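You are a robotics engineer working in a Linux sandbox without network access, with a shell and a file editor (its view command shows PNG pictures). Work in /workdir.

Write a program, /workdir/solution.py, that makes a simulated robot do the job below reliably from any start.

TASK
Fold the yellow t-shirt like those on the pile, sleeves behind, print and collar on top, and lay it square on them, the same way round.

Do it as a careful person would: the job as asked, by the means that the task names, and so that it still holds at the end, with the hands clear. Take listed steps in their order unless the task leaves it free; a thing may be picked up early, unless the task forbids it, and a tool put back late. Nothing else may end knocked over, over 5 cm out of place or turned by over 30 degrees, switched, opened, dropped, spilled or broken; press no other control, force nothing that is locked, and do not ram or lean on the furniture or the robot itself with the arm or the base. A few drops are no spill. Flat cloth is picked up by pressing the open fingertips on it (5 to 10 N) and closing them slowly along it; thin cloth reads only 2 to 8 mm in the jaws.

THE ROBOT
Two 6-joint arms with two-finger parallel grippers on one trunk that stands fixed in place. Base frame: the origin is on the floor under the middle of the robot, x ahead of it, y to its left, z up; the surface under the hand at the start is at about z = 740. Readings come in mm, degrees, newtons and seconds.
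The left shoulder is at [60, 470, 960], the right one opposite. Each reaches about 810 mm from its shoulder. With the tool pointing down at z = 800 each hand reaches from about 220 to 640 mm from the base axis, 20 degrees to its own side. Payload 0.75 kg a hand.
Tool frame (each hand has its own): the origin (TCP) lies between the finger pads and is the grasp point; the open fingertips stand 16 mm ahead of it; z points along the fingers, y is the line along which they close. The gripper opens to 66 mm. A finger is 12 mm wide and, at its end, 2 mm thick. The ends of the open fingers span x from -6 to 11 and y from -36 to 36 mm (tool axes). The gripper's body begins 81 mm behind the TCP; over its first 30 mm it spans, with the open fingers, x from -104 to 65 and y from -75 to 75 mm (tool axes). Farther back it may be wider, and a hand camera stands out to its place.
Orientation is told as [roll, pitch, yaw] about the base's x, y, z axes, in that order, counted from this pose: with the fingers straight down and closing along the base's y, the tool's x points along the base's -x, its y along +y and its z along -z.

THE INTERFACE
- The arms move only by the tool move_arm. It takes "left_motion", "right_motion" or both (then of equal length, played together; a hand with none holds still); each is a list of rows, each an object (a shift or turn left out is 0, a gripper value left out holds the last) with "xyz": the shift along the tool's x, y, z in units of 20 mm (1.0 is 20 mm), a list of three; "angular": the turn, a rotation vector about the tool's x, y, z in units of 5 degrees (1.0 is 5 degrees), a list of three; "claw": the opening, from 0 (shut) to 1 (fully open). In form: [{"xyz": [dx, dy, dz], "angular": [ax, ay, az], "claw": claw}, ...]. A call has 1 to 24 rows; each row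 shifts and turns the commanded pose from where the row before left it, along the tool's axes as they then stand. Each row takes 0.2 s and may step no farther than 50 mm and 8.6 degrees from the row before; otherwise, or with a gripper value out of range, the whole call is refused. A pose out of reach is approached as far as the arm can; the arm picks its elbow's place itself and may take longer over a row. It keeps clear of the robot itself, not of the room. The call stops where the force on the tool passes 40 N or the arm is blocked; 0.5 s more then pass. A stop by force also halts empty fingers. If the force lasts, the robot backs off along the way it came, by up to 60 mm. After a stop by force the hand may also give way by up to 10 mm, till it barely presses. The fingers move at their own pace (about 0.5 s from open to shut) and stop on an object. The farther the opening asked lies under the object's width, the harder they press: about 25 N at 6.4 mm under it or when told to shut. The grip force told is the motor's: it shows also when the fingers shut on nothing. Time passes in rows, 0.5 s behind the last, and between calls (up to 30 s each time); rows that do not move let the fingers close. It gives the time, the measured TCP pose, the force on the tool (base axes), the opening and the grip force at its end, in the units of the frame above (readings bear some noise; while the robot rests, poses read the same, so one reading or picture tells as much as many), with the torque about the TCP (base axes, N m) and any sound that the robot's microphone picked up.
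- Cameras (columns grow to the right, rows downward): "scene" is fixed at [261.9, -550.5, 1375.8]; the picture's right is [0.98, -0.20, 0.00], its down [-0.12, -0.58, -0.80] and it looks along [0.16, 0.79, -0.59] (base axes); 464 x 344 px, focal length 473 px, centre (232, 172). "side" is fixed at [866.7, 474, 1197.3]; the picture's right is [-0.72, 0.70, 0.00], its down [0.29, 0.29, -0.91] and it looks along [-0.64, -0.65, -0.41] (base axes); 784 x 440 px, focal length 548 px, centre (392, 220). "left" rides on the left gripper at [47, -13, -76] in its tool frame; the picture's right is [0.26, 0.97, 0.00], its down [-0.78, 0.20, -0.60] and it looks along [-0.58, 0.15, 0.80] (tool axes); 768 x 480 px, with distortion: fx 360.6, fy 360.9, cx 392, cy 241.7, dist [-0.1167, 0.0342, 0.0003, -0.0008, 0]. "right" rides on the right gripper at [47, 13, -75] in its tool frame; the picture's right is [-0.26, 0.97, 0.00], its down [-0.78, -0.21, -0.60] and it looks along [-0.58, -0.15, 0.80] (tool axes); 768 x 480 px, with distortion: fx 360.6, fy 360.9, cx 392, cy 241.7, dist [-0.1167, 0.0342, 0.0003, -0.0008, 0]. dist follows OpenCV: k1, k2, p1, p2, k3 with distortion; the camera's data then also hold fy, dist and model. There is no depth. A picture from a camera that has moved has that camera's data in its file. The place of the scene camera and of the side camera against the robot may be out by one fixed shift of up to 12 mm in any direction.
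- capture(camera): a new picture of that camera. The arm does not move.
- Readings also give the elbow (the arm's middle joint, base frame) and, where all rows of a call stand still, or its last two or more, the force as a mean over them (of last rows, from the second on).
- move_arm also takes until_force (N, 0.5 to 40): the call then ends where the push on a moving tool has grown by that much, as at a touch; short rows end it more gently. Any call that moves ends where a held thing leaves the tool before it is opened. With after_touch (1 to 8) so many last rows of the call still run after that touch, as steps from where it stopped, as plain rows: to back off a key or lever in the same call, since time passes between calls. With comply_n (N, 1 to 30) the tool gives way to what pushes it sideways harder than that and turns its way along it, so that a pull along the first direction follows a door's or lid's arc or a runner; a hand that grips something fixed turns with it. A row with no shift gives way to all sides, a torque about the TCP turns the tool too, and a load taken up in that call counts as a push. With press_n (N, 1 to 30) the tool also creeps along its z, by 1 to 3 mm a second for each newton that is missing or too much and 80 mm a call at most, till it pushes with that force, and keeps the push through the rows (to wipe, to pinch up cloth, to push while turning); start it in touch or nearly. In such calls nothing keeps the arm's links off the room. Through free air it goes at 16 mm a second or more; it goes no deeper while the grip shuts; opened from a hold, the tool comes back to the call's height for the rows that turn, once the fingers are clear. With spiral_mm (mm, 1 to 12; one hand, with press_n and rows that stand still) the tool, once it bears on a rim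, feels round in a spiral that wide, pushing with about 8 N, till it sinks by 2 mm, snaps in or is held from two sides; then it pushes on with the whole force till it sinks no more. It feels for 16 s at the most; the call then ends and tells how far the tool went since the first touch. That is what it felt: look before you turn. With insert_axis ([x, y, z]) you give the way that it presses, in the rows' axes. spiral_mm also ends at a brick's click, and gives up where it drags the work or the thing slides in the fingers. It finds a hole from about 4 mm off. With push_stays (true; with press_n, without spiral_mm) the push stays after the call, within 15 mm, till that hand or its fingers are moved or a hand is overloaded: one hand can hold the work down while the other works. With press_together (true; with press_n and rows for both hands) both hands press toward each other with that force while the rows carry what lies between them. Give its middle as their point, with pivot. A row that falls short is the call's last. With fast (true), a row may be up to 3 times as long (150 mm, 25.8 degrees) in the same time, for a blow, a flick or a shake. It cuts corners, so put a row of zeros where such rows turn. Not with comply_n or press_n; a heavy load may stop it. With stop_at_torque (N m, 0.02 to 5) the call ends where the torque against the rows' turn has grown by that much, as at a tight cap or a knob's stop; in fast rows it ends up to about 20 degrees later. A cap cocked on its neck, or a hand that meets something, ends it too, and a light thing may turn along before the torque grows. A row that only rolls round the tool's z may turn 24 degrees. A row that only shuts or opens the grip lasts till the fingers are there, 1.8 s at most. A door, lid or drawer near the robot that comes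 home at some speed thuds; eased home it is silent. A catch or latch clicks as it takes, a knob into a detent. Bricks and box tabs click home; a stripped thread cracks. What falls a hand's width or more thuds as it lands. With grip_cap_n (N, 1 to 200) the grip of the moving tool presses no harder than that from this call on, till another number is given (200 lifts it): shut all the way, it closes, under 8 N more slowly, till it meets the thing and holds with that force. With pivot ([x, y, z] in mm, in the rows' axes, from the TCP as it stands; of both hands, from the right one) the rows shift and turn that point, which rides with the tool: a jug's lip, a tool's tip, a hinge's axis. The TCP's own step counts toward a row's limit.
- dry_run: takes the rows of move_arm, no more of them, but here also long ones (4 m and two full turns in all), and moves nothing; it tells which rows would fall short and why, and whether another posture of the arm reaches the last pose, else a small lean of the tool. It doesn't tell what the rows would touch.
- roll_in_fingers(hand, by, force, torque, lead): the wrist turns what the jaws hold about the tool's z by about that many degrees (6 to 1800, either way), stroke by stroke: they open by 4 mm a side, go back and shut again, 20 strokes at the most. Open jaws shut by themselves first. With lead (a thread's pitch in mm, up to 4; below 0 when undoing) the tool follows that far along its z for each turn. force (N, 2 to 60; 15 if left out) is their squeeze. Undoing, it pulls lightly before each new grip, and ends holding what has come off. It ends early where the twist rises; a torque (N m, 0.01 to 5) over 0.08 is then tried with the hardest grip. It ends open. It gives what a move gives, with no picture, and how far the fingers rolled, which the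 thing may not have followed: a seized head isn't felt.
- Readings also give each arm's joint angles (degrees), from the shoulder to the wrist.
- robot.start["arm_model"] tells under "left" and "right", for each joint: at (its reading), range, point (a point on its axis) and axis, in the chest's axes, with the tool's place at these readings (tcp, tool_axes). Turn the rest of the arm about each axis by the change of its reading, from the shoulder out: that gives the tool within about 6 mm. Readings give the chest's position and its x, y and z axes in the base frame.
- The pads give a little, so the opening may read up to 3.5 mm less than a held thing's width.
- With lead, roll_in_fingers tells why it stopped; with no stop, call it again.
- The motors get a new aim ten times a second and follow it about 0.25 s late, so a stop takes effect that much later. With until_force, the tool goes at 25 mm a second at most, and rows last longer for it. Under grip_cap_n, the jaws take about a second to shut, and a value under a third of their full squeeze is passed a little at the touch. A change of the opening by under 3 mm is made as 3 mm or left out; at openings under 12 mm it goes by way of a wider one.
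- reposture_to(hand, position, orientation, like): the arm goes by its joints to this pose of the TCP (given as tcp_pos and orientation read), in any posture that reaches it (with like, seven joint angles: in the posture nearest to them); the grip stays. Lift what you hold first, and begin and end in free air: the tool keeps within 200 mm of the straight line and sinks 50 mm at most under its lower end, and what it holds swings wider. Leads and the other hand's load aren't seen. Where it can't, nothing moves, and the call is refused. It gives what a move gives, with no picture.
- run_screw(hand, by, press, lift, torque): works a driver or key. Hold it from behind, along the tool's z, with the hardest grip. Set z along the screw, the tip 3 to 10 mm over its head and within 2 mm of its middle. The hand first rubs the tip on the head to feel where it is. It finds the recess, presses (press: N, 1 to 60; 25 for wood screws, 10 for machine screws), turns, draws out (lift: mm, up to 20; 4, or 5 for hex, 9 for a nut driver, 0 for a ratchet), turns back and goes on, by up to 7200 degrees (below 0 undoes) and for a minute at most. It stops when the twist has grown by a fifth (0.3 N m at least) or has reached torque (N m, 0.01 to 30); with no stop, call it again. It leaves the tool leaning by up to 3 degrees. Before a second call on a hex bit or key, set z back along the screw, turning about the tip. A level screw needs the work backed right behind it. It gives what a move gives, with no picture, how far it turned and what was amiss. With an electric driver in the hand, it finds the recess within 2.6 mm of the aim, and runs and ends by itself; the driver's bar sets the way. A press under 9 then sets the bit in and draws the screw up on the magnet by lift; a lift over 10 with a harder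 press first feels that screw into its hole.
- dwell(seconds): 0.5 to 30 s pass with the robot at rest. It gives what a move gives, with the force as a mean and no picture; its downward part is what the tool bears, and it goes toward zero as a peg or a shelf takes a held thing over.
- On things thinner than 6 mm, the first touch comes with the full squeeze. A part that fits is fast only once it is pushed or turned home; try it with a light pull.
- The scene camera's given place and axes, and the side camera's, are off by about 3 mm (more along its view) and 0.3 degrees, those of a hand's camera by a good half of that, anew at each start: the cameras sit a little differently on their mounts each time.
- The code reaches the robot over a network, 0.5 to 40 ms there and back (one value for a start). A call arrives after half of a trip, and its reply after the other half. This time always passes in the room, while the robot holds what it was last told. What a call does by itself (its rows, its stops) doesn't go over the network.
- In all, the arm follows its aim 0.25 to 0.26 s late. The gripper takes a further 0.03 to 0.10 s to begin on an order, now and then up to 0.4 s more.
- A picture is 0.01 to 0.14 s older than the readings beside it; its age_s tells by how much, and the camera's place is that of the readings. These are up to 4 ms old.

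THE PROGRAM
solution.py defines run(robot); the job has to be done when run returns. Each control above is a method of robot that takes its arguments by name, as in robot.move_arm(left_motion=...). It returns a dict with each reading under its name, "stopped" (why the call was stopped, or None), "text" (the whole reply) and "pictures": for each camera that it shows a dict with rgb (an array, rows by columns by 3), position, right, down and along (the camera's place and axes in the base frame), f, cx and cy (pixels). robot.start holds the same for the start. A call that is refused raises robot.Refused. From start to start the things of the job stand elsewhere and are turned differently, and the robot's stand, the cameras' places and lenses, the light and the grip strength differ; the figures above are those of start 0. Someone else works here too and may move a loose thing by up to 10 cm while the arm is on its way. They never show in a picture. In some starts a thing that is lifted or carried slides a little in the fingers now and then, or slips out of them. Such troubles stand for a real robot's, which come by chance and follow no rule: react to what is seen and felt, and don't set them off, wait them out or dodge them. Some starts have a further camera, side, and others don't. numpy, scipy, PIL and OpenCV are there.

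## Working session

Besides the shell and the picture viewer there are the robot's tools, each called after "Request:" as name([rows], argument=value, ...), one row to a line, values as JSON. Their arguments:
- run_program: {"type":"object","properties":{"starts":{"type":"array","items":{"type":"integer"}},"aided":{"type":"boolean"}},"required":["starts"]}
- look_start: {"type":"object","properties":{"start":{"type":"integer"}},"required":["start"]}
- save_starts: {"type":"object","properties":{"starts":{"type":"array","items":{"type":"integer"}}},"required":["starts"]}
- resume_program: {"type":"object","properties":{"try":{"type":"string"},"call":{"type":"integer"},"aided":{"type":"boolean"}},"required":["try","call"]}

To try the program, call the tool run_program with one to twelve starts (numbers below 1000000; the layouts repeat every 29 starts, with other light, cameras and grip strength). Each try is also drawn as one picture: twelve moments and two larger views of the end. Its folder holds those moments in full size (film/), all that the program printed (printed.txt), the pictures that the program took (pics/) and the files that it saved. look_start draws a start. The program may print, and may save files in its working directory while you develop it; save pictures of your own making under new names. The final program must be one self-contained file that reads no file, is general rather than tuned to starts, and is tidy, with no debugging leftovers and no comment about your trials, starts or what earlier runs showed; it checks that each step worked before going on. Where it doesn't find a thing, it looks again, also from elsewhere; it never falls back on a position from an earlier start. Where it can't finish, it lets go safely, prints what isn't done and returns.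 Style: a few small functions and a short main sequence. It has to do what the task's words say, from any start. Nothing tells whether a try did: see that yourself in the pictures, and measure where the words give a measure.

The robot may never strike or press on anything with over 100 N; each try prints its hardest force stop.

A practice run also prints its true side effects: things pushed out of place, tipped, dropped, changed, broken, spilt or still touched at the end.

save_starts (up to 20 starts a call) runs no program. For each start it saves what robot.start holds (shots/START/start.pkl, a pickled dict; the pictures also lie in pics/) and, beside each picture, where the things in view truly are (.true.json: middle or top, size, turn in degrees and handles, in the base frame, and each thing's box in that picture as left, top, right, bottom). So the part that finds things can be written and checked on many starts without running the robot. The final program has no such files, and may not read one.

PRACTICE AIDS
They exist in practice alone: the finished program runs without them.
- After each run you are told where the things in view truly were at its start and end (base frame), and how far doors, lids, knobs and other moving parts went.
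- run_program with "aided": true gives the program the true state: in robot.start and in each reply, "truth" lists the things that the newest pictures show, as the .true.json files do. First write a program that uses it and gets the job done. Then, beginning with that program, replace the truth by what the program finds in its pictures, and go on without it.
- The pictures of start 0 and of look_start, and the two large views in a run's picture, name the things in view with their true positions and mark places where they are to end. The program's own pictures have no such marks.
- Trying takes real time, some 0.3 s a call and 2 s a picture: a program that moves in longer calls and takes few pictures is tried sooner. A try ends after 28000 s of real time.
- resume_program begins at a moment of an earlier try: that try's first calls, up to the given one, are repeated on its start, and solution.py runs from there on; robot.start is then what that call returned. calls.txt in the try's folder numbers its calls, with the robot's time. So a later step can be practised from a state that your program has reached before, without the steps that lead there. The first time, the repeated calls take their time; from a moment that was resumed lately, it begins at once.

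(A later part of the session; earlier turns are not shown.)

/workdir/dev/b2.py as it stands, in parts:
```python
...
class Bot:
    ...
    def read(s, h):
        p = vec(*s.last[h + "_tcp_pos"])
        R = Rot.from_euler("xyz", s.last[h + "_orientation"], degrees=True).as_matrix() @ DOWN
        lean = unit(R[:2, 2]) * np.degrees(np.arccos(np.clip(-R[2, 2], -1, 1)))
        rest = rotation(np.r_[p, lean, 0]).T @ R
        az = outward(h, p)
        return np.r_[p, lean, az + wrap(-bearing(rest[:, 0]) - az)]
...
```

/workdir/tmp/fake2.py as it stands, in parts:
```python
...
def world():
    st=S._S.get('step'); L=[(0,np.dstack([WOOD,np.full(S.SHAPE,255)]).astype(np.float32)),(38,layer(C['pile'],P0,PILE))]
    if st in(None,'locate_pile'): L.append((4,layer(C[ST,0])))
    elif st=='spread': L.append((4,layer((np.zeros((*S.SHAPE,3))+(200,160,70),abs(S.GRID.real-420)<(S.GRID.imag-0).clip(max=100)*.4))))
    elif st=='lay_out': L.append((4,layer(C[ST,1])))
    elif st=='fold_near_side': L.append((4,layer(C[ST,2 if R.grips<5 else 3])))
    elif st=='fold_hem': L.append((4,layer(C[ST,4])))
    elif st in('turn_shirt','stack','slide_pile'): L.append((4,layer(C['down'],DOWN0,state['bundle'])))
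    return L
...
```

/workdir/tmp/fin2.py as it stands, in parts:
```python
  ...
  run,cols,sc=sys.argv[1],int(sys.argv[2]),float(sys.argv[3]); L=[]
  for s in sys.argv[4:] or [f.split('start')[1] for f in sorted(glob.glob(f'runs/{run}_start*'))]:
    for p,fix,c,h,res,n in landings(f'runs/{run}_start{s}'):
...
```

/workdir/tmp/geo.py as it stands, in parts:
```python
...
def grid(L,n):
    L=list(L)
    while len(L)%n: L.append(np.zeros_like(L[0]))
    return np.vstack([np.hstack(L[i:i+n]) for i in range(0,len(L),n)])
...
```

```bash
cd /workdir; python3 tmp/fin2.py 057 6 0.92; grep -h "smoothed\|on pile\|misfit [0-9]" runs/057_start*/log.txt; for s in 103 104 111 110; do echo == $s; grep -h "VAR\|cuff\|tail\|diagonal\| flat \| strip \|bundle\|on pile\|misfit [0-9]\|SETBACK\|!!" runs/057_start$s/log.txt | cut -c1-200; done
```

```text
188s #108 on pile (-13-3j) (1-11j) -135.0 115.3 -110.4 125.4 -1.3 (246.0 221.6 9.7)
188s #108 misfit 17.9 22
198s #113 on pile (-17-2j) (1-9j) -136.2 115.6 -110.4 125.6 -1.7 (246.9 221.4 10.6)
198s #113 smoothed 19.8
186s #108 on pile (-12-19j) (-2-12j) -133.2 116.9 -107.3 123.1 -1.1 (245.9 224.5 4.4)
186s #108 misfit 19.5 22
196s #113 on pile (-16-20j) (-1-13j) -135.4 116.9 -107.7 122.9 -1.4 (247.9 225.0 3.6)
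196s #113 smoothed 20.0
174s #108 on pile (-6-11j) (-3-15j) -123.1 118.4 -103.3 117.1 2.5 (235.1 205.6 8.0)
174s #108 misfit 14.4 22
184s #113 on pile (-14-12j) (-3-14j) -127.7 114.9 -102.5 115.5 1.5 (237.7 207.7 5.4)
184s #113 smoothed 16.7
403s #235 on pile (4-27j) (-1-9j) -116.4 131.0 -119.4 111.1 0.2 (238.7 225.0 8.3)
403s #235 misfit 26.9 23
412s #240 on pile (-0-23j) (-1-9j) -118.2 126.2 -119.6 111.2 0.4 (238.3 225.1 5.6)
412s #240 smoothed 23.2
199s #109 on pile (-2-14j) (-1-10j) -124.7 112.4 -105.6 112.8 0.9 (234.0 211.1 3.8)
199s #109 misfit 14.2 22
209s #114 on pile (-9-15j) (-0-9j) -126.9 112.5 -108.2 113.2 0.6 (237.3 211.4 5.5)
209s #114 smoothed 15.0
191s #108 on pile (26-4j) (-1-10j) -107.9 134.0 -100.5 111.0 -0.4 (237.7 206.6 2.7)
191s #108 misfit 17.0 22
200s #113 on pile (23-3j) (-2-9j) -107.6 133.4 -100.8 110.2 -1.0 (236.4 206.0 3.0)
200s #113 smoothed 14.5
178s #108 on pile (-2-15j) -7j -122.7 123.0 -112.7 117.1 -1.0 (235.1 224.1 5.9)
178s #108 misfit 15.2 22
188s #113 on pile (-8-12j) -8j -123.5 121.1 -115.0 117.1 -1.3 (237.0 225.6 5.1)
188s #113 smoothed 12.3
197s #108 on pile (25+15j) (-1-8j) -116.5 133.4 -122.4 114.7 2.0 (238.7 230.0 8.2)
197s #108 misfit 16.5 22
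208s #113 on pile (18+14j) (-0-8j) -120.4 132.2 -122.4 115.4 1.8 (241.9 230.6 8.7)
208s #113 smoothed 15.7
210s #109 on pile (-7-17j) (1-4j) -128.1 116.0 -126.6 104.8 -0.6 (239.4 225.8 3.8)
210s #109 misfit 19.1 22
220s #114 on pile (-9-16j) (1-3j) -129.0 116.1 -126.5 104.8 -1.0 (240.6 225.0 3.7)
220s #114 smoothed 19.0
202s #127 on pile (5+6j) (-0-12j) -111.2 129.9 -110.4 102.3 -1.6 (234.0 205.2 5.6)
202s #127 misfit 10.1 22
211s #132 on pile (5+7j) (-0-12j) -112.3 129.7 -110.4 102.1 -1.6 (235.7 205.4 5.1)
211s #132 smoothed 9.2
249s #146 on pile (-11-26j) (1-5j) -127.8 118.8 -115.8 118.9 1.1 (241.0 227.7 3.4)
249s #146 misfit 26.2 22
259s #151 on pile (-16-24j) -4j -129.5 118.9 -116.4 119.0 1.5 (243.6 228.9 4.5)
259s #151 smoothed 24.5
542s #316 on pile (2-22j) (-2-6j) -121.7 121.6 -118.9 112.8 -1.2 (236.0 226.5 5.7)
542s #316 misfit 21.7 23
552s #321 on pile (-4-20j) (-2-6j) -123.8 120.4 -120.0 113.3 -1.5 (237.2 228.3 5.3)
552s #321 smoothed 20.4
== 103
0s #0 VAR {'attempts': 5, 'until': 330, 'cap': 1000000000.0, 'smooth': 9, 'shots': ()}
11s #9 cuff 8.7 (269+348j) 31056.0
31s #18 tail 24.0
50s #29 diagonal True False -135.0 120920.0
70s #41 flat True (426+358j) -87.0 -91.7 102.4 8.1 (463+168j)
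91s #53 flat False (414+410j) -94.9 -92.3 102.3 5.4 (490+150j)
102s #58 SETBACK fold_far_side the cloth slipped out of the fingers
120s #72 cuff 7.1 (425+29j) 43568.0
138s #81 tail 0.0
158s #92 diagonal False True 142.1 109460.0
163s #98 cuff 4.2 (547+267j) 109328.0
182s #107 tail 88.0
202s #118 diagonal True False -143.2 91848.0
212s #124 cuff 3.6 (482-41j) 91448.0
230s #133 tail 4.0
249s #144 diagonal True True -140.1 113288.0
269s #156 flat False (432+399j) -87.7 -92.8 98.5 5.1 (461+177j)
291s #168 flat True (414+366j) -94.3 -89.8 107.5 5.7 (481+132j)
313s #180 flat False (400+411j) -91.2 -91.9 98.0 5.7 (479+165j)
330s #191 strip (394+161j) 85.2 (468.5 201.5 10.3) 183.2 211.0
350s #203 bundle (372+61j) 79.2 (232.5 216.1 11.2)
363s #211 bundle (366+106j) 154.5 (231.1 214.1 5.6)
376s #221 bundle (365+106j) 154.5 (232.7 213.8 10.9)
403s #235 on pile (4-27j) (-1-9j) -116.4 131.0 -119.4 111.1 0.2 (238.7 225.0 8.3)
403s #235 misfit 26.9 23
412s #240 on pile (-0-23j) (-1-9j) -118.2 126.2 -119.6 111.2 0.4 (238.3 225.1 5.6)
448s #260 SETBACK stack the shirt does not lie square on the pile
456s #268 cuff 6.8 (411+300j) 41244.0
474s #277 tail 64.0
== 104
0s #0 VAR {'attempts': 5, 'until': 330, 'cap': 1000000000.0, 'smooth': 13, 'shots': ()}
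10s #9 cuff 7.2 (297+229j) 28080.0
29s #18 tail 44.0
53s #29 diagonal True False -132.1 115684.0
72s #41 flat True (423+358j) -84.7 -93.4 85.0 6.7 (454+211j)
96s #53 SETBACK fold_near_side the collar does not show
104s #61 cuff 3.5 (627+233j) 132088.0
126s #70 tail 100.0
151s #81 diagonal False False 8.9 94928.0
156s #87 cuff 5.8 (459-108j) 96432.0
177s #96 tail 52.0
200s #107 diagonal False False -167.9 134232.0
205s #113 cuff 5.7 (331-126j) 135180.0
223s #122 tail 82.0
245s #133 diagonal True False -132.6 114164.0
269s #145 flat True (422+336j) -92.6 -94.0 88.9 28.8 (450+52j)
295s #157 SETBACK fold_near_side the collar does not show
303s #165 cuff 4.1 (629+276j) 133708.0
321s #174 tail 92.0
344s #185 diagonal False False 139.2 102908.0
349s #191 cuff 4.6 (562+220j) 103320.0
369s #200 tail 30.0
== 111
0s #0 VAR {'attempts': 5, 'until': 330, 'cap': 1000000000.0, 'smooth': 9, 'shots': ()}
10s #9 cuff 7.3 (395+282j) 27892.0
30s #18 tail 66.0
50s #29 diagonal True False -170.7 139688.0
55s #35 cuff 5.7 (330+308j) 139160.0
71s #44 tail 78.0
90s #55 diagonal True True -132.3 121976.0
110s #67 flat False (421+386j) -88.1 -90.8 101.4 8.6 (473+157j)
137s #79 flat True (411+348j) -94.1 -90.2 105.1 12.4 (489+134j)
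158s #91 flat False (411+411j) -93.1 -91.1 104.8 2.8 (486+149j)
175s #102 strip (406+165j) 84.2 (471.7 198.8 10.2) 187.6 212.1
196s #114 bundle (387+64j) 84.0 (231.1 215.1 17.6)
209s #122 bundle (376+111j) 174.0 (230.7 214.6 13.5)
224s #132 bundle (377+110j) 173.5 (232.2 215.0 15.2)
249s #146 on pile (-11-26j) (1-5j) -127.8 118.8 -115.8 118.9 1.1 (241.0 227.7 3.4)
249s #146 misfit 26.2 22
259s #151 on pile (-16-24j) -4j -129.5 118.9 -116.4 119.0 1.5 (243.6 228.9 4.5)
297s #171 SETBACK stack the shirt does not lie square on the pile
304s #179 cuff 8.1 (374+293j) 44528.0
323s #188 tail 86.0
343s #199 diagonal True False 133.7 116804.0
348s #205 cuff 4.5 (308-130j) 116928.0
365s #214 tail 16.0
384s #225 diagonal True True -137.9 116784.0
408s #237 flat False (420+397j) -86.4 -93.0 93.1 7.3 (452+215j)
430s #249 flat True (403+348j) -92.8 -89.4 95.8 12.4 (486+127j)
451s #261 flat False (402+405j) -90.3 -92.2 96.7 4.4 (477+158j)
466s #272 strip (398+161j) 84.0 (463.3 199.0 11.3) 174.4 213.8
487s #284 bundle (388+67j) 79.8 (236.2 214.1 17.4)
499s #292 bundle (374+98j) 171.3 (232.4 214.7 10.3)
513s #302 bundle (374+98j) 171.3 (233.3 214.9 9.8)
542s #316 on pile (2-22j) (-2-6j) -121.7 121.6 -118.9 112.8 -1.2 (236.0 226.5 5.7)
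542s #316 misfit 21.7 23
552s #321 on pile (-4-20j) (-2-6j) -123.8 120.4 -120.0 113.3 -1.5 (237.2 228.3 5.3)
== 110
0s #0 VAR {'attempts': 5, 'until': 330, 'cap': 1000000000.0, 'smooth': 13, 'shots': ()}
19s #15 cuff 7.1 (397+237j) 26964.0
38s #24 tail 48.0
57s #35 diagonal True False -133.1 121856.0
76s #47 flat True (422+344j) -84.6 -90.2 103.1 8.1 (461+164j)
97s #59 flat False (411+401j) -94.0 -88.3 120.8 4.2 (499+116j)
112s #70 strip (389+152j) 86.1 (471.6 189.7 6.0) 177.4 194.4
141s #88 bundle (384+57j) 83.0 (239.9 204.1 13.9)
153s #96 bundle (373+114j) 176.6 (250.5 207.9 4.1)
178s #113 bundle (374+113j) 176.6 (250.6 210.1 5.7)
202s #127 on pile (5+6j) (-0-12j) -111.2 129.9 -110.4 102.3 -1.6 (234.0 205.2 5.6)
202s #127 misfit 10.1 22
211s #132 on pile (5+7j) (-0-12j) -112.3 129.7 -110.4 102.1 -1.6 (235.7 205.4 5.1)
```

View /workdir/tmp/a.png

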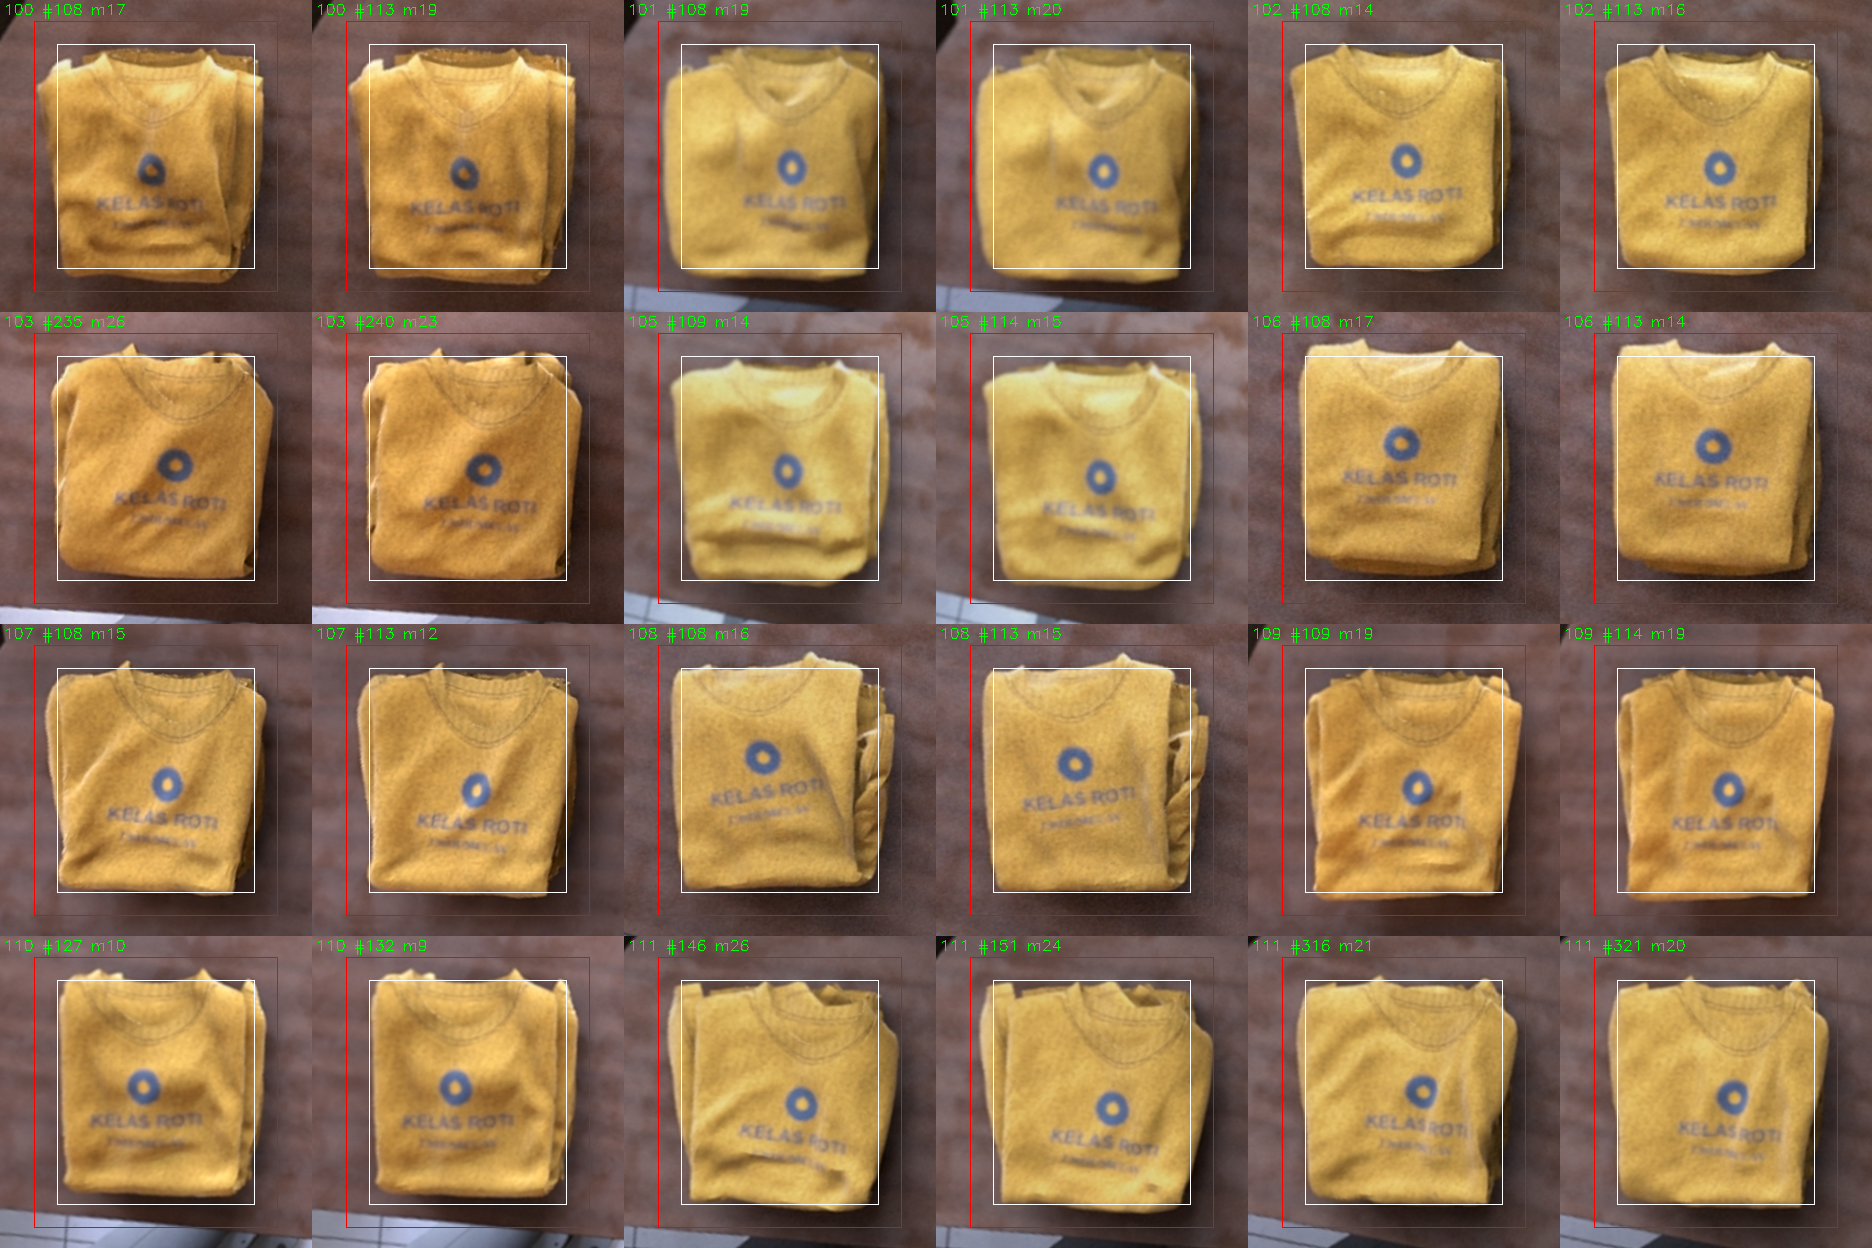

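```bash
cd /workdir; python3 - <<'E'
import re,numpy as np
T={100:(409-280j,-109,382-266j,486-321j),101:(397-355j,-95,379-343j,497-368j),102:(519-358j,-88,489-342j,604-355j),103:(408-287j,-73,0,0),105:(463-450j,-117,435-442j,534-502j),107:(385-280j,-78,359-287j,470-329j),108:(441-382j,-103,426-367j,554-381j),109:(416-482j,-60,434-471j,547-435j),111:(432-327j,-75,423-320j,539-319j)}
for s,(c,a,m,e) in T.items():
    L=open(f'runs/057_start{s}/log.txt').read()
    h=re.findall(r' home \((\S+)\) (\S+)',L)[0]; ax=np.exp(1j*np.radians(a+90))
    r=re.findall(r' return \(?([^ )]+)\)? (\S+)',L)[-1]; last=re.findall(r' laden \w+ \(([^)]*)\) (\S+) (\(.*)',L)[-1]
    la=np.exp(1j*np.radians(float(last[1])))
    print(s,'home-true',np.round((complex(h[0])-c)/ax),round(float(h[1])-a-90,1),'return',r,'laden',last,'shirt mid',np.round((m-complex(last[0]))/la) if m else '', 'collar',np.round((e-m)/la) if m else '')
E
cat tmp/sh.py | head -30; ls runs/057_start104
```

```text
100 home-true (2-2j) -2.0 return ('-22-2j', '-4.9') laden ('389-276j', '-25.8', '(260.7 234.1 4.7)') shirt mid (-11+6j) collar (118-4j)
101 home-true (-1-2j) -1.7 return ('-8+10j', '0.2') laden ('390-347j', '-6.5', '(256.7 233.0 2.8)') shirt mid (-11+3j) collar (120-11j)
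102 home-true (1+6j) -2.2 return ('-23+16j', '-4.4') laden ('497-337j', '-4.6', '(244.0 219.3 4.2)') shirt mid (-8-6j) collar (116-4j)
103 home-true (3+0j) -0.8 return ('-3-2j', '-8.0') laden ('408-288j', '8.2', '(229.1 203.8 1.6)') shirt mid  collar 
105 home-true (2-2j) -2.4 return ('-24-9j', '3.9') laden ('439-448j', '-25.5', '(249.3 214.7 6.0)') shirt mid (-6+4j) collar (115-12j)
107 home-true (-1-2j) -2.2 return ('-21-4j', '-20.7') laden ('364-289j', '-10.8', '(250.0 231.4 4.4)') shirt mid (-5+1j) collar (117-20j)
108 home-true (1+4j) -1.9 return ('-16+2j', '-1.9') laden ('428-371j', '-16.7', '(251.2 238.5 8.2)') shirt mid (-3+3j) collar (127+23j)
109 home-true (-5+4j) -1.4 return ('27+2j', '-7.6') laden ('433-466j', '20.9', '(241.1 230.5 7.0)') shirt mid (-1-5j) collar (118-7j)
111 home-true (4-2j) -1.2 return ('-4+6j', '-4.7') laden ('430-317j', '9.0', '(241.7 233.7 3.4)') shirt mid (-7-2j) collar (115-17j)
# sh.py RUN cols scale  start[:i,j,k|:pattern] ...   -> tmp/a.png
import sys,glob,cv2,numpy as np,os
sys.path.insert(0,'/workdir/tmp'); from geo import grid
run,cols,sc=sys.argv[1],int(sys.argv[2]),float(sys.argv[3]); L=[]
X=eval(os.environ.get('X','(160,820)')); Y=eval(os.environ.get('Y','(-330,560)'))
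for a in sys.argv[4:]:
    s,*sel=a.split(':'); F=sorted(glob.glob(f'runs/{run}_start{s}/top*.png'))
    if sel:
        F=[f for k in sel[0].split(',') for f in ([g for g in F if os.path.basename(g).startswith(f'top{int(k):02d}')] if k.isdigit() else F[int(k):][:1] if k[0]=='-' else [g for g in F if k in g])]
    for f in F:
        im=cv2.imread(f)[(X[0]-120)//2:(X[1]-120)//2,(Y[0]+780)//2:(Y[1]+780)//2][::-1,::-1]
        im=cv2.resize(im,None,fx=sc,fy=sc,interpolation=cv2.INTER_AREA if sc<1 else cv2.INTER_CUBIC)
        cv2.putText(im,s+':'+os.path.basename(f)[3:-4][:14],(3,12),0,.42,(0,255,0)); L.append(im)
cv2.imwrite('tmp/a.png',grid(L,cols))
calls.txt
film
film.png
log.txt
pics
printed.txt
solution.py
top01_None.png
top02_lay_out.png
top03_spread.png
top04_lay_out.png
top05_fold_near_side.png
top06_fold_near_side.png
top07_None.png
top08_lay_out.png
top09_spread.png
top10_lay_out.png
top11_lay_out.png
top12_spread.png
top13_lay_out.png
top14_lay_out.png
top15_spread.png
top16_lay_out.png
top17_fold_near_side.png
top18_fold_near_side.png
top19_None.png
top20_lay_out.png
top21_spread.png
top22_lay_out.png
top23_lay_out.png
top24_spread.png
```

```bash
cd /workdir; cat > tmp/half.py <<'E'
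import re,sys,glob,numpy as np
for r in sys.argv[1:]:
  for f in sorted(glob.glob(f'runs/{r}_*/log.txt')):
    L=open(f).read()
    for m in re.finditer(r'STEP lay_on_pile',L):
        pre=L[:m.start()]; fl=re.findall(r' flat (\w+) \S+ (\S+) (\S+) (\S+) (\S+) \((\S+)\)',pre); st=re.findall(r'strip \S+ (\S+) \((\S+) (\S+) (\S+)\) (\S+) (\S+)',pre)[-1]
        b=re.findall(r'bundle \((\S+)\) (\S+) \((\S+) (\S+) (\S+)\)',pre)[-1]
        o=re.search(r'on pile \(?([^ )]+)\)? \S+ (\S+) (\S+) (\S+) (\S+) (\S+)',L[m.start():])
        if not o or o[1]=='None': continue
        print(f[5:-8].replace('_start',':').ljust(8),'prev',fl[-2][3].rjust(6),fl[-2][5],'| half',fl[-1][3].rjust(6),'skew %5.1f'%(float(fl[-1][1])-float(fl[-1][2])),fl[-1][5],'| strip',*st[1:],'| bundle',*b[2:],'| ring',o[1].rjust(8),'r/l',o[4],o[5],'skew',o[6])
E
python3 tmp/half.py 056 057; python3 tmp/sh.py 057 6 0.75 104:4,5,6,16,17,18 103:5,6 108:5,6,7,9,10,13 111:9,10
```

```text
056:29   prev   98.3 452+205j | half  101.4 skew  -6.5 497+152j | strip 473.8 197.7 11.5 171.3 207.7 | bundle 240.9 208.1 6.6 | ring    -1-2j r/l -95.1 130.6 skew 1.8
056:30   prev   94.4 462+163j | half   97.5 skew  -3.3 483+155j | strip 473.5 187.0 12.0 159.5 206.0 | bundle 238.3 202.6 10.6 | ring    -3-5j r/l -104.6 105.9 skew -8.4
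056:30   prev   92.1 476+164j | half   95.1 skew  -1.7 488+145j | strip 464.6 191.7 11.8 161.8 208.4 | bundle 210.8 208.9 7.0 | ring  -25-20j r/l -105.2 106.5 skew -6.7
056:34   prev   86.6 446+226j | half  109.7 skew  -4.5 497+148j | strip 475.9 193.6 13.3 178.6 198.3 | bundle 234.6 211.0 11.4 | ring     5+4j r/l -105.9 115.2 skew -4.6
056:35   prev  102.8 467+158j | half  104.1 skew  -4.7 496+147j | strip 480.7 191.1 12.8 169.1 209.0 | bundle 243.9 213.1 5.2 | ring    22-3j r/l -107.7 114.0 skew 0.5
056:36   prev   95.4 457+162j | half  100.9 skew  -3.9 498+145j | strip 473.9 186.1 16.0 166.6 205.0 | bundle 235.8 207.2 8.8 | ring    -4-6j r/l -103.6 109.7 skew -3.4
056:37   prev   96.4 462+195j | half   94.1 skew  -2.9 493+159j | strip 474.1 188.8 10.2 168.7 203.2 | bundle 252.2 213.0 12.0 | ring    -1+1j r/l -104.0 115.9 skew -4.6
056:38   prev   98.2 459+182j | half   96.3 skew  -4.2 486+144j | strip 470.6 185.4 14.4 169.2 206.3 | bundle 234.2 207.3 15.7 | ring   -3-19j r/l -108.4 120.3 skew -2.0
056:40   prev   91.3 457+197j | half  108.2 skew  -3.9 487+152j | strip 470.8 202.8 6.8 192.6 213.5 | bundle 241.7 217.0 7.8 | ring     9-3j r/l -103.5 132.9 skew 5.4
056:41   prev  108.2 461+185j | half  104.0 skew  -1.7 494+145j | strip 471.4 188.8 9.9 168.1 202.7 | bundle 243.4 214.0 7.2 | ring     2+1j r/l -112.8 116.0 skew -1.0
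056:47   prev   94.9 472+136j | half   95.7 skew  -2.2 485+150j | strip 472.6 188.9 17.2 174.2 207.3 | bundle 228.8 213.9 12.7 | ring     4-5j r/l -103.6 116.5 skew -1.1
056:77   prev   91.7 453+192j | half  104.7 skew  -4.4 489+163j | strip 475.1 200.1 12.4 178.4 213.6 | bundle 236.4 216.0 10.1 | ring     8+5j r/l -103.5 125.4 skew 1.5
057:100  prev   96.0 462+135j | half   97.6 skew  -3.9 492+147j | strip 472.4 186.5 9.4 169.3 195.5 | bundle 227.7 202.0 7.9 | ring   -13-3j r/l -110.4 125.4 skew -1.3
057:101  prev   89.8 438+204j | half  102.3 skew  -7.5 479+130j | strip 463.6 193.0 18.8 171.4 215.1 | bundle 240.5 212.7 14.7 | ring  -12-19j r/l -107.3 123.1 skew -1.1
057:102  prev   96.7 455+188j | half  111.3 skew  -9.2 495+126j | strip 474.4 191.7 14.2 166.3 206.0 | bundle 231.5 208.2 6.5 | ring   -6-11j r/l -103.3 117.1 skew 2.5
057:103  prev  107.5 481+132j | half   98.0 skew   0.7 479+165j | strip 468.5 201.5 10.3 183.2 211.0 | bundle 232.7 213.8 10.9 | ring    4-27j r/l -119.4 111.1 skew 0.2
057:105  prev   97.5 472+88j | half   88.4 skew  -1.5 478+160j | strip 466.4 180.4 9.5 170.3 192.2 | bundle 225.7 198.1 16.5 | ring   -2-14j r/l -105.6 112.8 skew 0.9
057:106  prev   97.9 454+194j | half  106.9 skew  -6.1 500+136j | strip 477.1 187.6 9.9 162.0 202.9 | bundle 233.6 202.9 8.0 | ring    26-4j r/l -100.5 111.0 skew -0.4
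057:107  prev   95.7 449+228j | half  102.8 skew  -4.0 497+152j | strip 471.9 194.2 11.3 170.7 203.7 | bundle 238.2 207.4 10.0 | ring   -2-15j r/l -112.7 117.1 skew -1.0
057:108  prev   93.7 466+153j | half  100.1 skew  -3.9 491+127j | strip 473.7 192.3 14.7 174.9 205.8 | bundle 240.1 230.8 6.5 | ring   25+15j r/l -122.4 114.7 skew 2.0
057:109  prev   94.6 454+192j | half  106.9 skew  -2.7 486+146j | strip 468.2 195.1 7.9 181.5 201.3 | bundle 242.8 209.8 8.6 | ring   -7-17j r/l -126.6 104.8 skew -0.6
057:110  prev  103.1 461+164j | half  120.8 skew  -5.7 499+116j | strip 471.6 189.7 6.0 177.4 194.4 | bundle 250.6 210.1 5.7 | ring     5+6j r/l -110.4 102.3 skew -1.6
057:111  prev  105.1 489+134j | half  104.8 skew  -2.0 486+149j | strip 471.7 198.8 10.2 187.6 212.1 | bundle 232.2 215.0 15.2 | ring  -11-26j r/l -115.8 118.9 skew 1.1
057:111  prev   95.8 486+127j | half   96.7 skew   1.9 477+158j | strip 463.3 199.0 11.3 174.4 213.8 | bundle 233.3 214.9 9.8 | ring    2-22j r/l -118.9 112.8 skew -1.2
```

View /workdir/tmp/a.png

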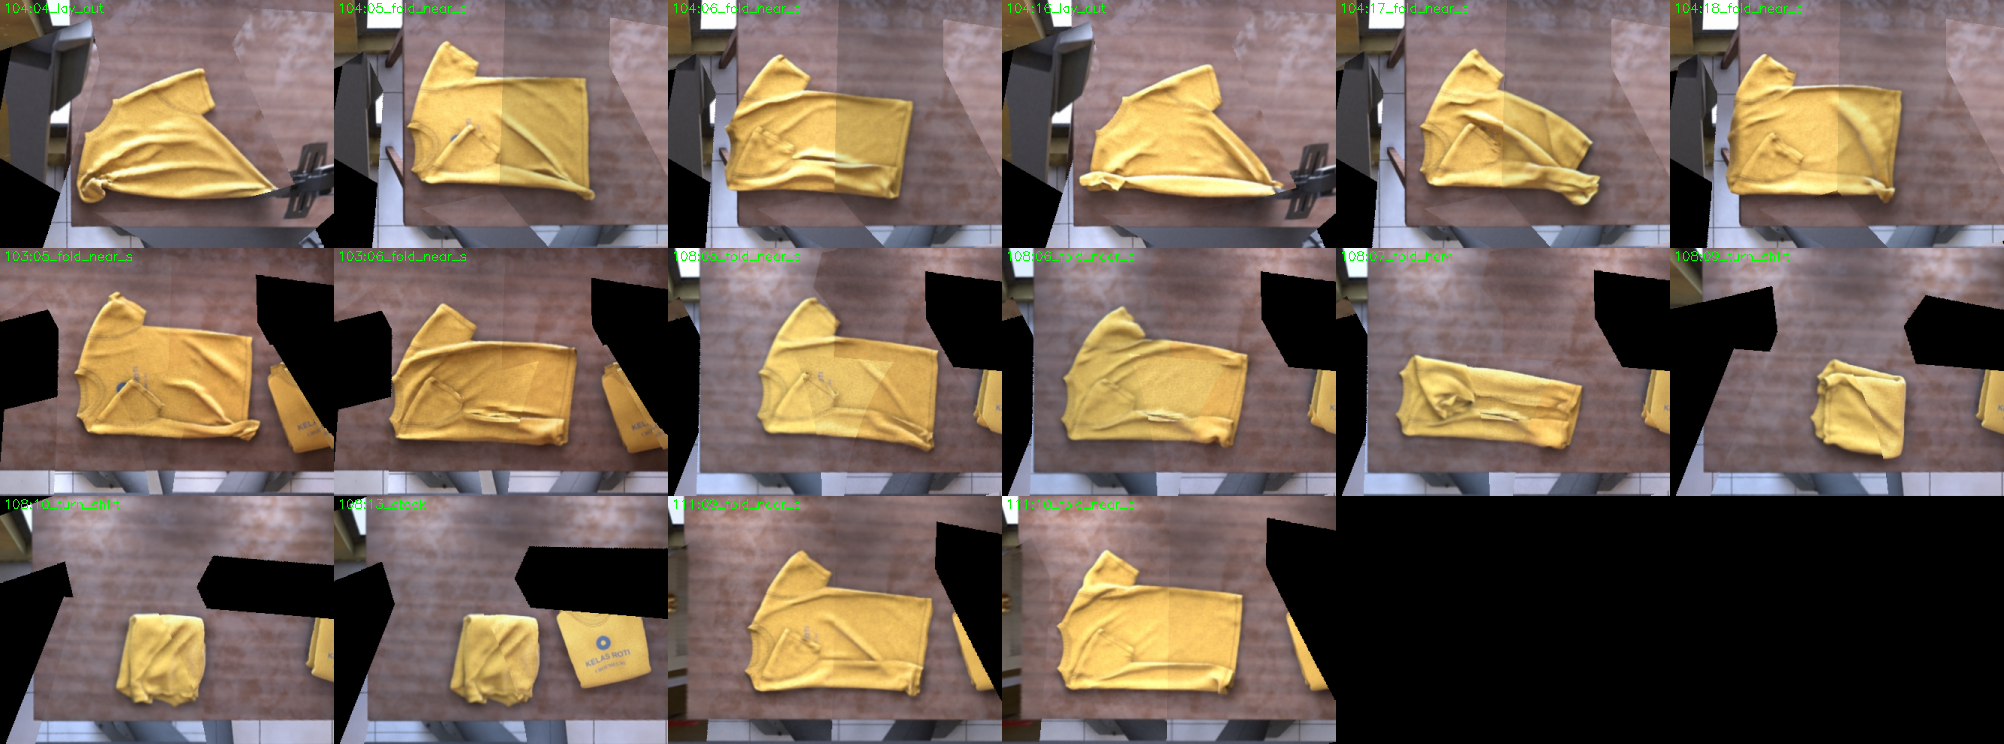

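```bash
cd /workdir; for d in runs/055_start* runs/056_start* runs/057_start*; do s=${d##*start}; echo -n "$((s%29)) ${d:5} edge "; grep -h "left edge" $d/log.txt | head -1 | awk '{printf "%s ", $NF}'; grep -h " clear " $d/log.txt | head -1 | awk '{printf "pile %s %s | ", $5,$6}';  grep -h " flat " $d/log.txt | head -3 | awk '{printf "%s ", $5}'; echo; done | sort -k4,4n
```

```text
13 055_start42 edge pile (409-282j) -21.3 | (421+349j) (402+409j) 
19 055_start48 edge pile (585-317j) 10.7 | (427+344j) (412+414j) 
2 055_start31 edge pile (464-498j) -9.7 | (422+341j) (402+412j) (426+387j) 
20 055_start49 edge pile (388-278j) 9.9 | (430+358j) (420+408j) (425+337j) 
23 055_start52 edge pile (400-515j) 11.1 | (420+340j) (405+396j) 
24 055_start53 edge pile (428-329j) 13.8 | (419+332j) (397+409j) (419+378j) 
25 055_start54 edge pile (395-222j) -9.1 | (419+398j) (405+407j) (439+396j) 
26 055_start55 edge pile (409-451j) 19.6 | (422+339j) (408+400j) (420+395j) 
27 055_start56 edge pile (444-489j) 18.8 | (417+338j) (415+394j) 
28 055_start57 edge pile (545-401j) 24.1 | (410+319j) (394+401j) (395+336j) 
3 055_start32 edge pile (422-430j) 20.6 | (412+399j) (382+347j) (399+409j) 
4 055_start33 edge pile (437-356j) -9.3 | (447+332j) (421+417j) 
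11 056_start40 edge 374.0 pile (476-419j) -16.3 | (421+343j) (416+399j) 
22 057_start109 edge 374.0 pile (411-481j) 28.4 | (416+343j) (411+398j) 
17 057_start104 edge 376.0 pile (422-511j) -6.7 | (423+358j) (422+336j) 
23 057_start110 edge 376.0 pile (400-516j) 11.6 | (422+344j) (411+401j) 
7 056_start36 edge 418.0 pile (429-418j) -14.4 | (423+345j) (408+411j) 
12 056_start41 edge 420.0 pile (406-363j) -10.8 | (436+345j) (413+407j) 
9 056_start38 edge 420.0 pile (517-437j) -22.8 | (429+342j) (416+408j) 
0 056_start29 edge 422.0 pile (565-478j) 24.6 | (420+344j) (397+411j) 
18 057_start105 edge 422.0 pile (464-452j) -29.3 | (426+321j) (388+407j) 
18 056_start47 edge 424.0 pile (467-451j) -29.2 | (425+324j) (413+406j) 
5 056_start34 edge 466.0 pile (460-323j) 9.1 | (418+359j) (412+416j) 
20 057_start107 edge 468.0 pile (384-282j) 9.8 | (426+357j) (406+410j) 
6 056_start35 edge 470.0 pile (534-404j) 14.5 | (423+335j) (409+406j) 
21 057_start108 edge 472.0 pile (443-378j) -14.8 | (429+319j) (411+399j) 
14 057_start101 edge 516.0 pile (397-357j) -6.9 | (414+340j) (411+402j) 
10 056_start39 edge 518.0 pile (410-291j) -9.6 | (429+337j) (413+410j) (409+338j) 
13 057_start100 edge 518.0 pile (410-282j) -20.7 | (423+357j) (398+410j) 
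24 057_start111 edge 518.0 pile (435-327j) 13.7 | (421+386j) (411+348j) (411+411j) 
8 056_start37 edge 520.0 pile (406-284j) 0.3 | (418+351j) (398+416j) 
15 057_start102 edge 522.0 pile (520-352j) -0.2 | (417+345j) (409+408j) 
19 057_start106 edge 564.0 pile (581-320j) 10.7 | (432+348j) (413+410j) 
16 057_start103 edge 570.0 pile (410-285j) 15.9 | (426+358j) (414+410j) (432+399j) 
1 056_start30 edge 572.0 pile (487-264j) 30.6 | (418+404j) (407+415j) (437+394j) 
19 056_start77 edge 574.0 pile (579-316j) 10.9 | (422+352j) (413+411j) 
```

```bash
cd /workdir; cat > tmp/bun.py <<'E'
# bun.py RUN cols : bundles after the hem fold and before the lift, upright
import sys,glob,re,cv2,numpy as np
sys.path.insert(0,'/workdir/tmp'); from geo import grid
L=[]
for run in sys.argv[2:]:
  for d in sorted(glob.glob(f'runs/{run}_start*')):
    T=open(d+'/log.txt').read(); B=list(re.finditer(r'LOOK (\d+) (\w+) [^\n]*\n[^\n]* bundle \((\S+)\) (\S+) \((\S+) (\S+) (\S+)\)',T))
    for i,m in enumerate(B):
        if m[2]=='turn_shirt' and i and B[i-1][2]=='turn_shirt': continue
        im=cv2.imread(glob.glob(f'{d}/top{int(m[1]):02d}_*')[0]); c=complex(m[3]); ax=np.exp(1j*np.radians(float(m[4])))
        R,sc=150,.8; a,b=np.indices((int(2*R*sc),)*2); z=(c+ax*((R-a/sc)+1j*(R-b/sc))-(120-780j))/2
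        o=cv2.remap(im,z.imag.astype('f4'),z.real.astype('f4'),cv2.INTER_CUBIC); o=np.clip(o*(225/np.percentile(o[...,2],90)),0,255).astype('u1')
        cv2.putText(o,f"{d.split('start')[1]} {m[2][:4]} {float(m[5]):.0f}x{float(m[6]):.0f} b{float(m[7]):.0f}",(3,12),0,.45,(0,255,0)); L.append(o)
cv2.imwrite('tmp/a.png',grid(L,int(sys.argv[1])))
E
python3 tmp/bun.py 8 057 056
```

```text
(no output)
```

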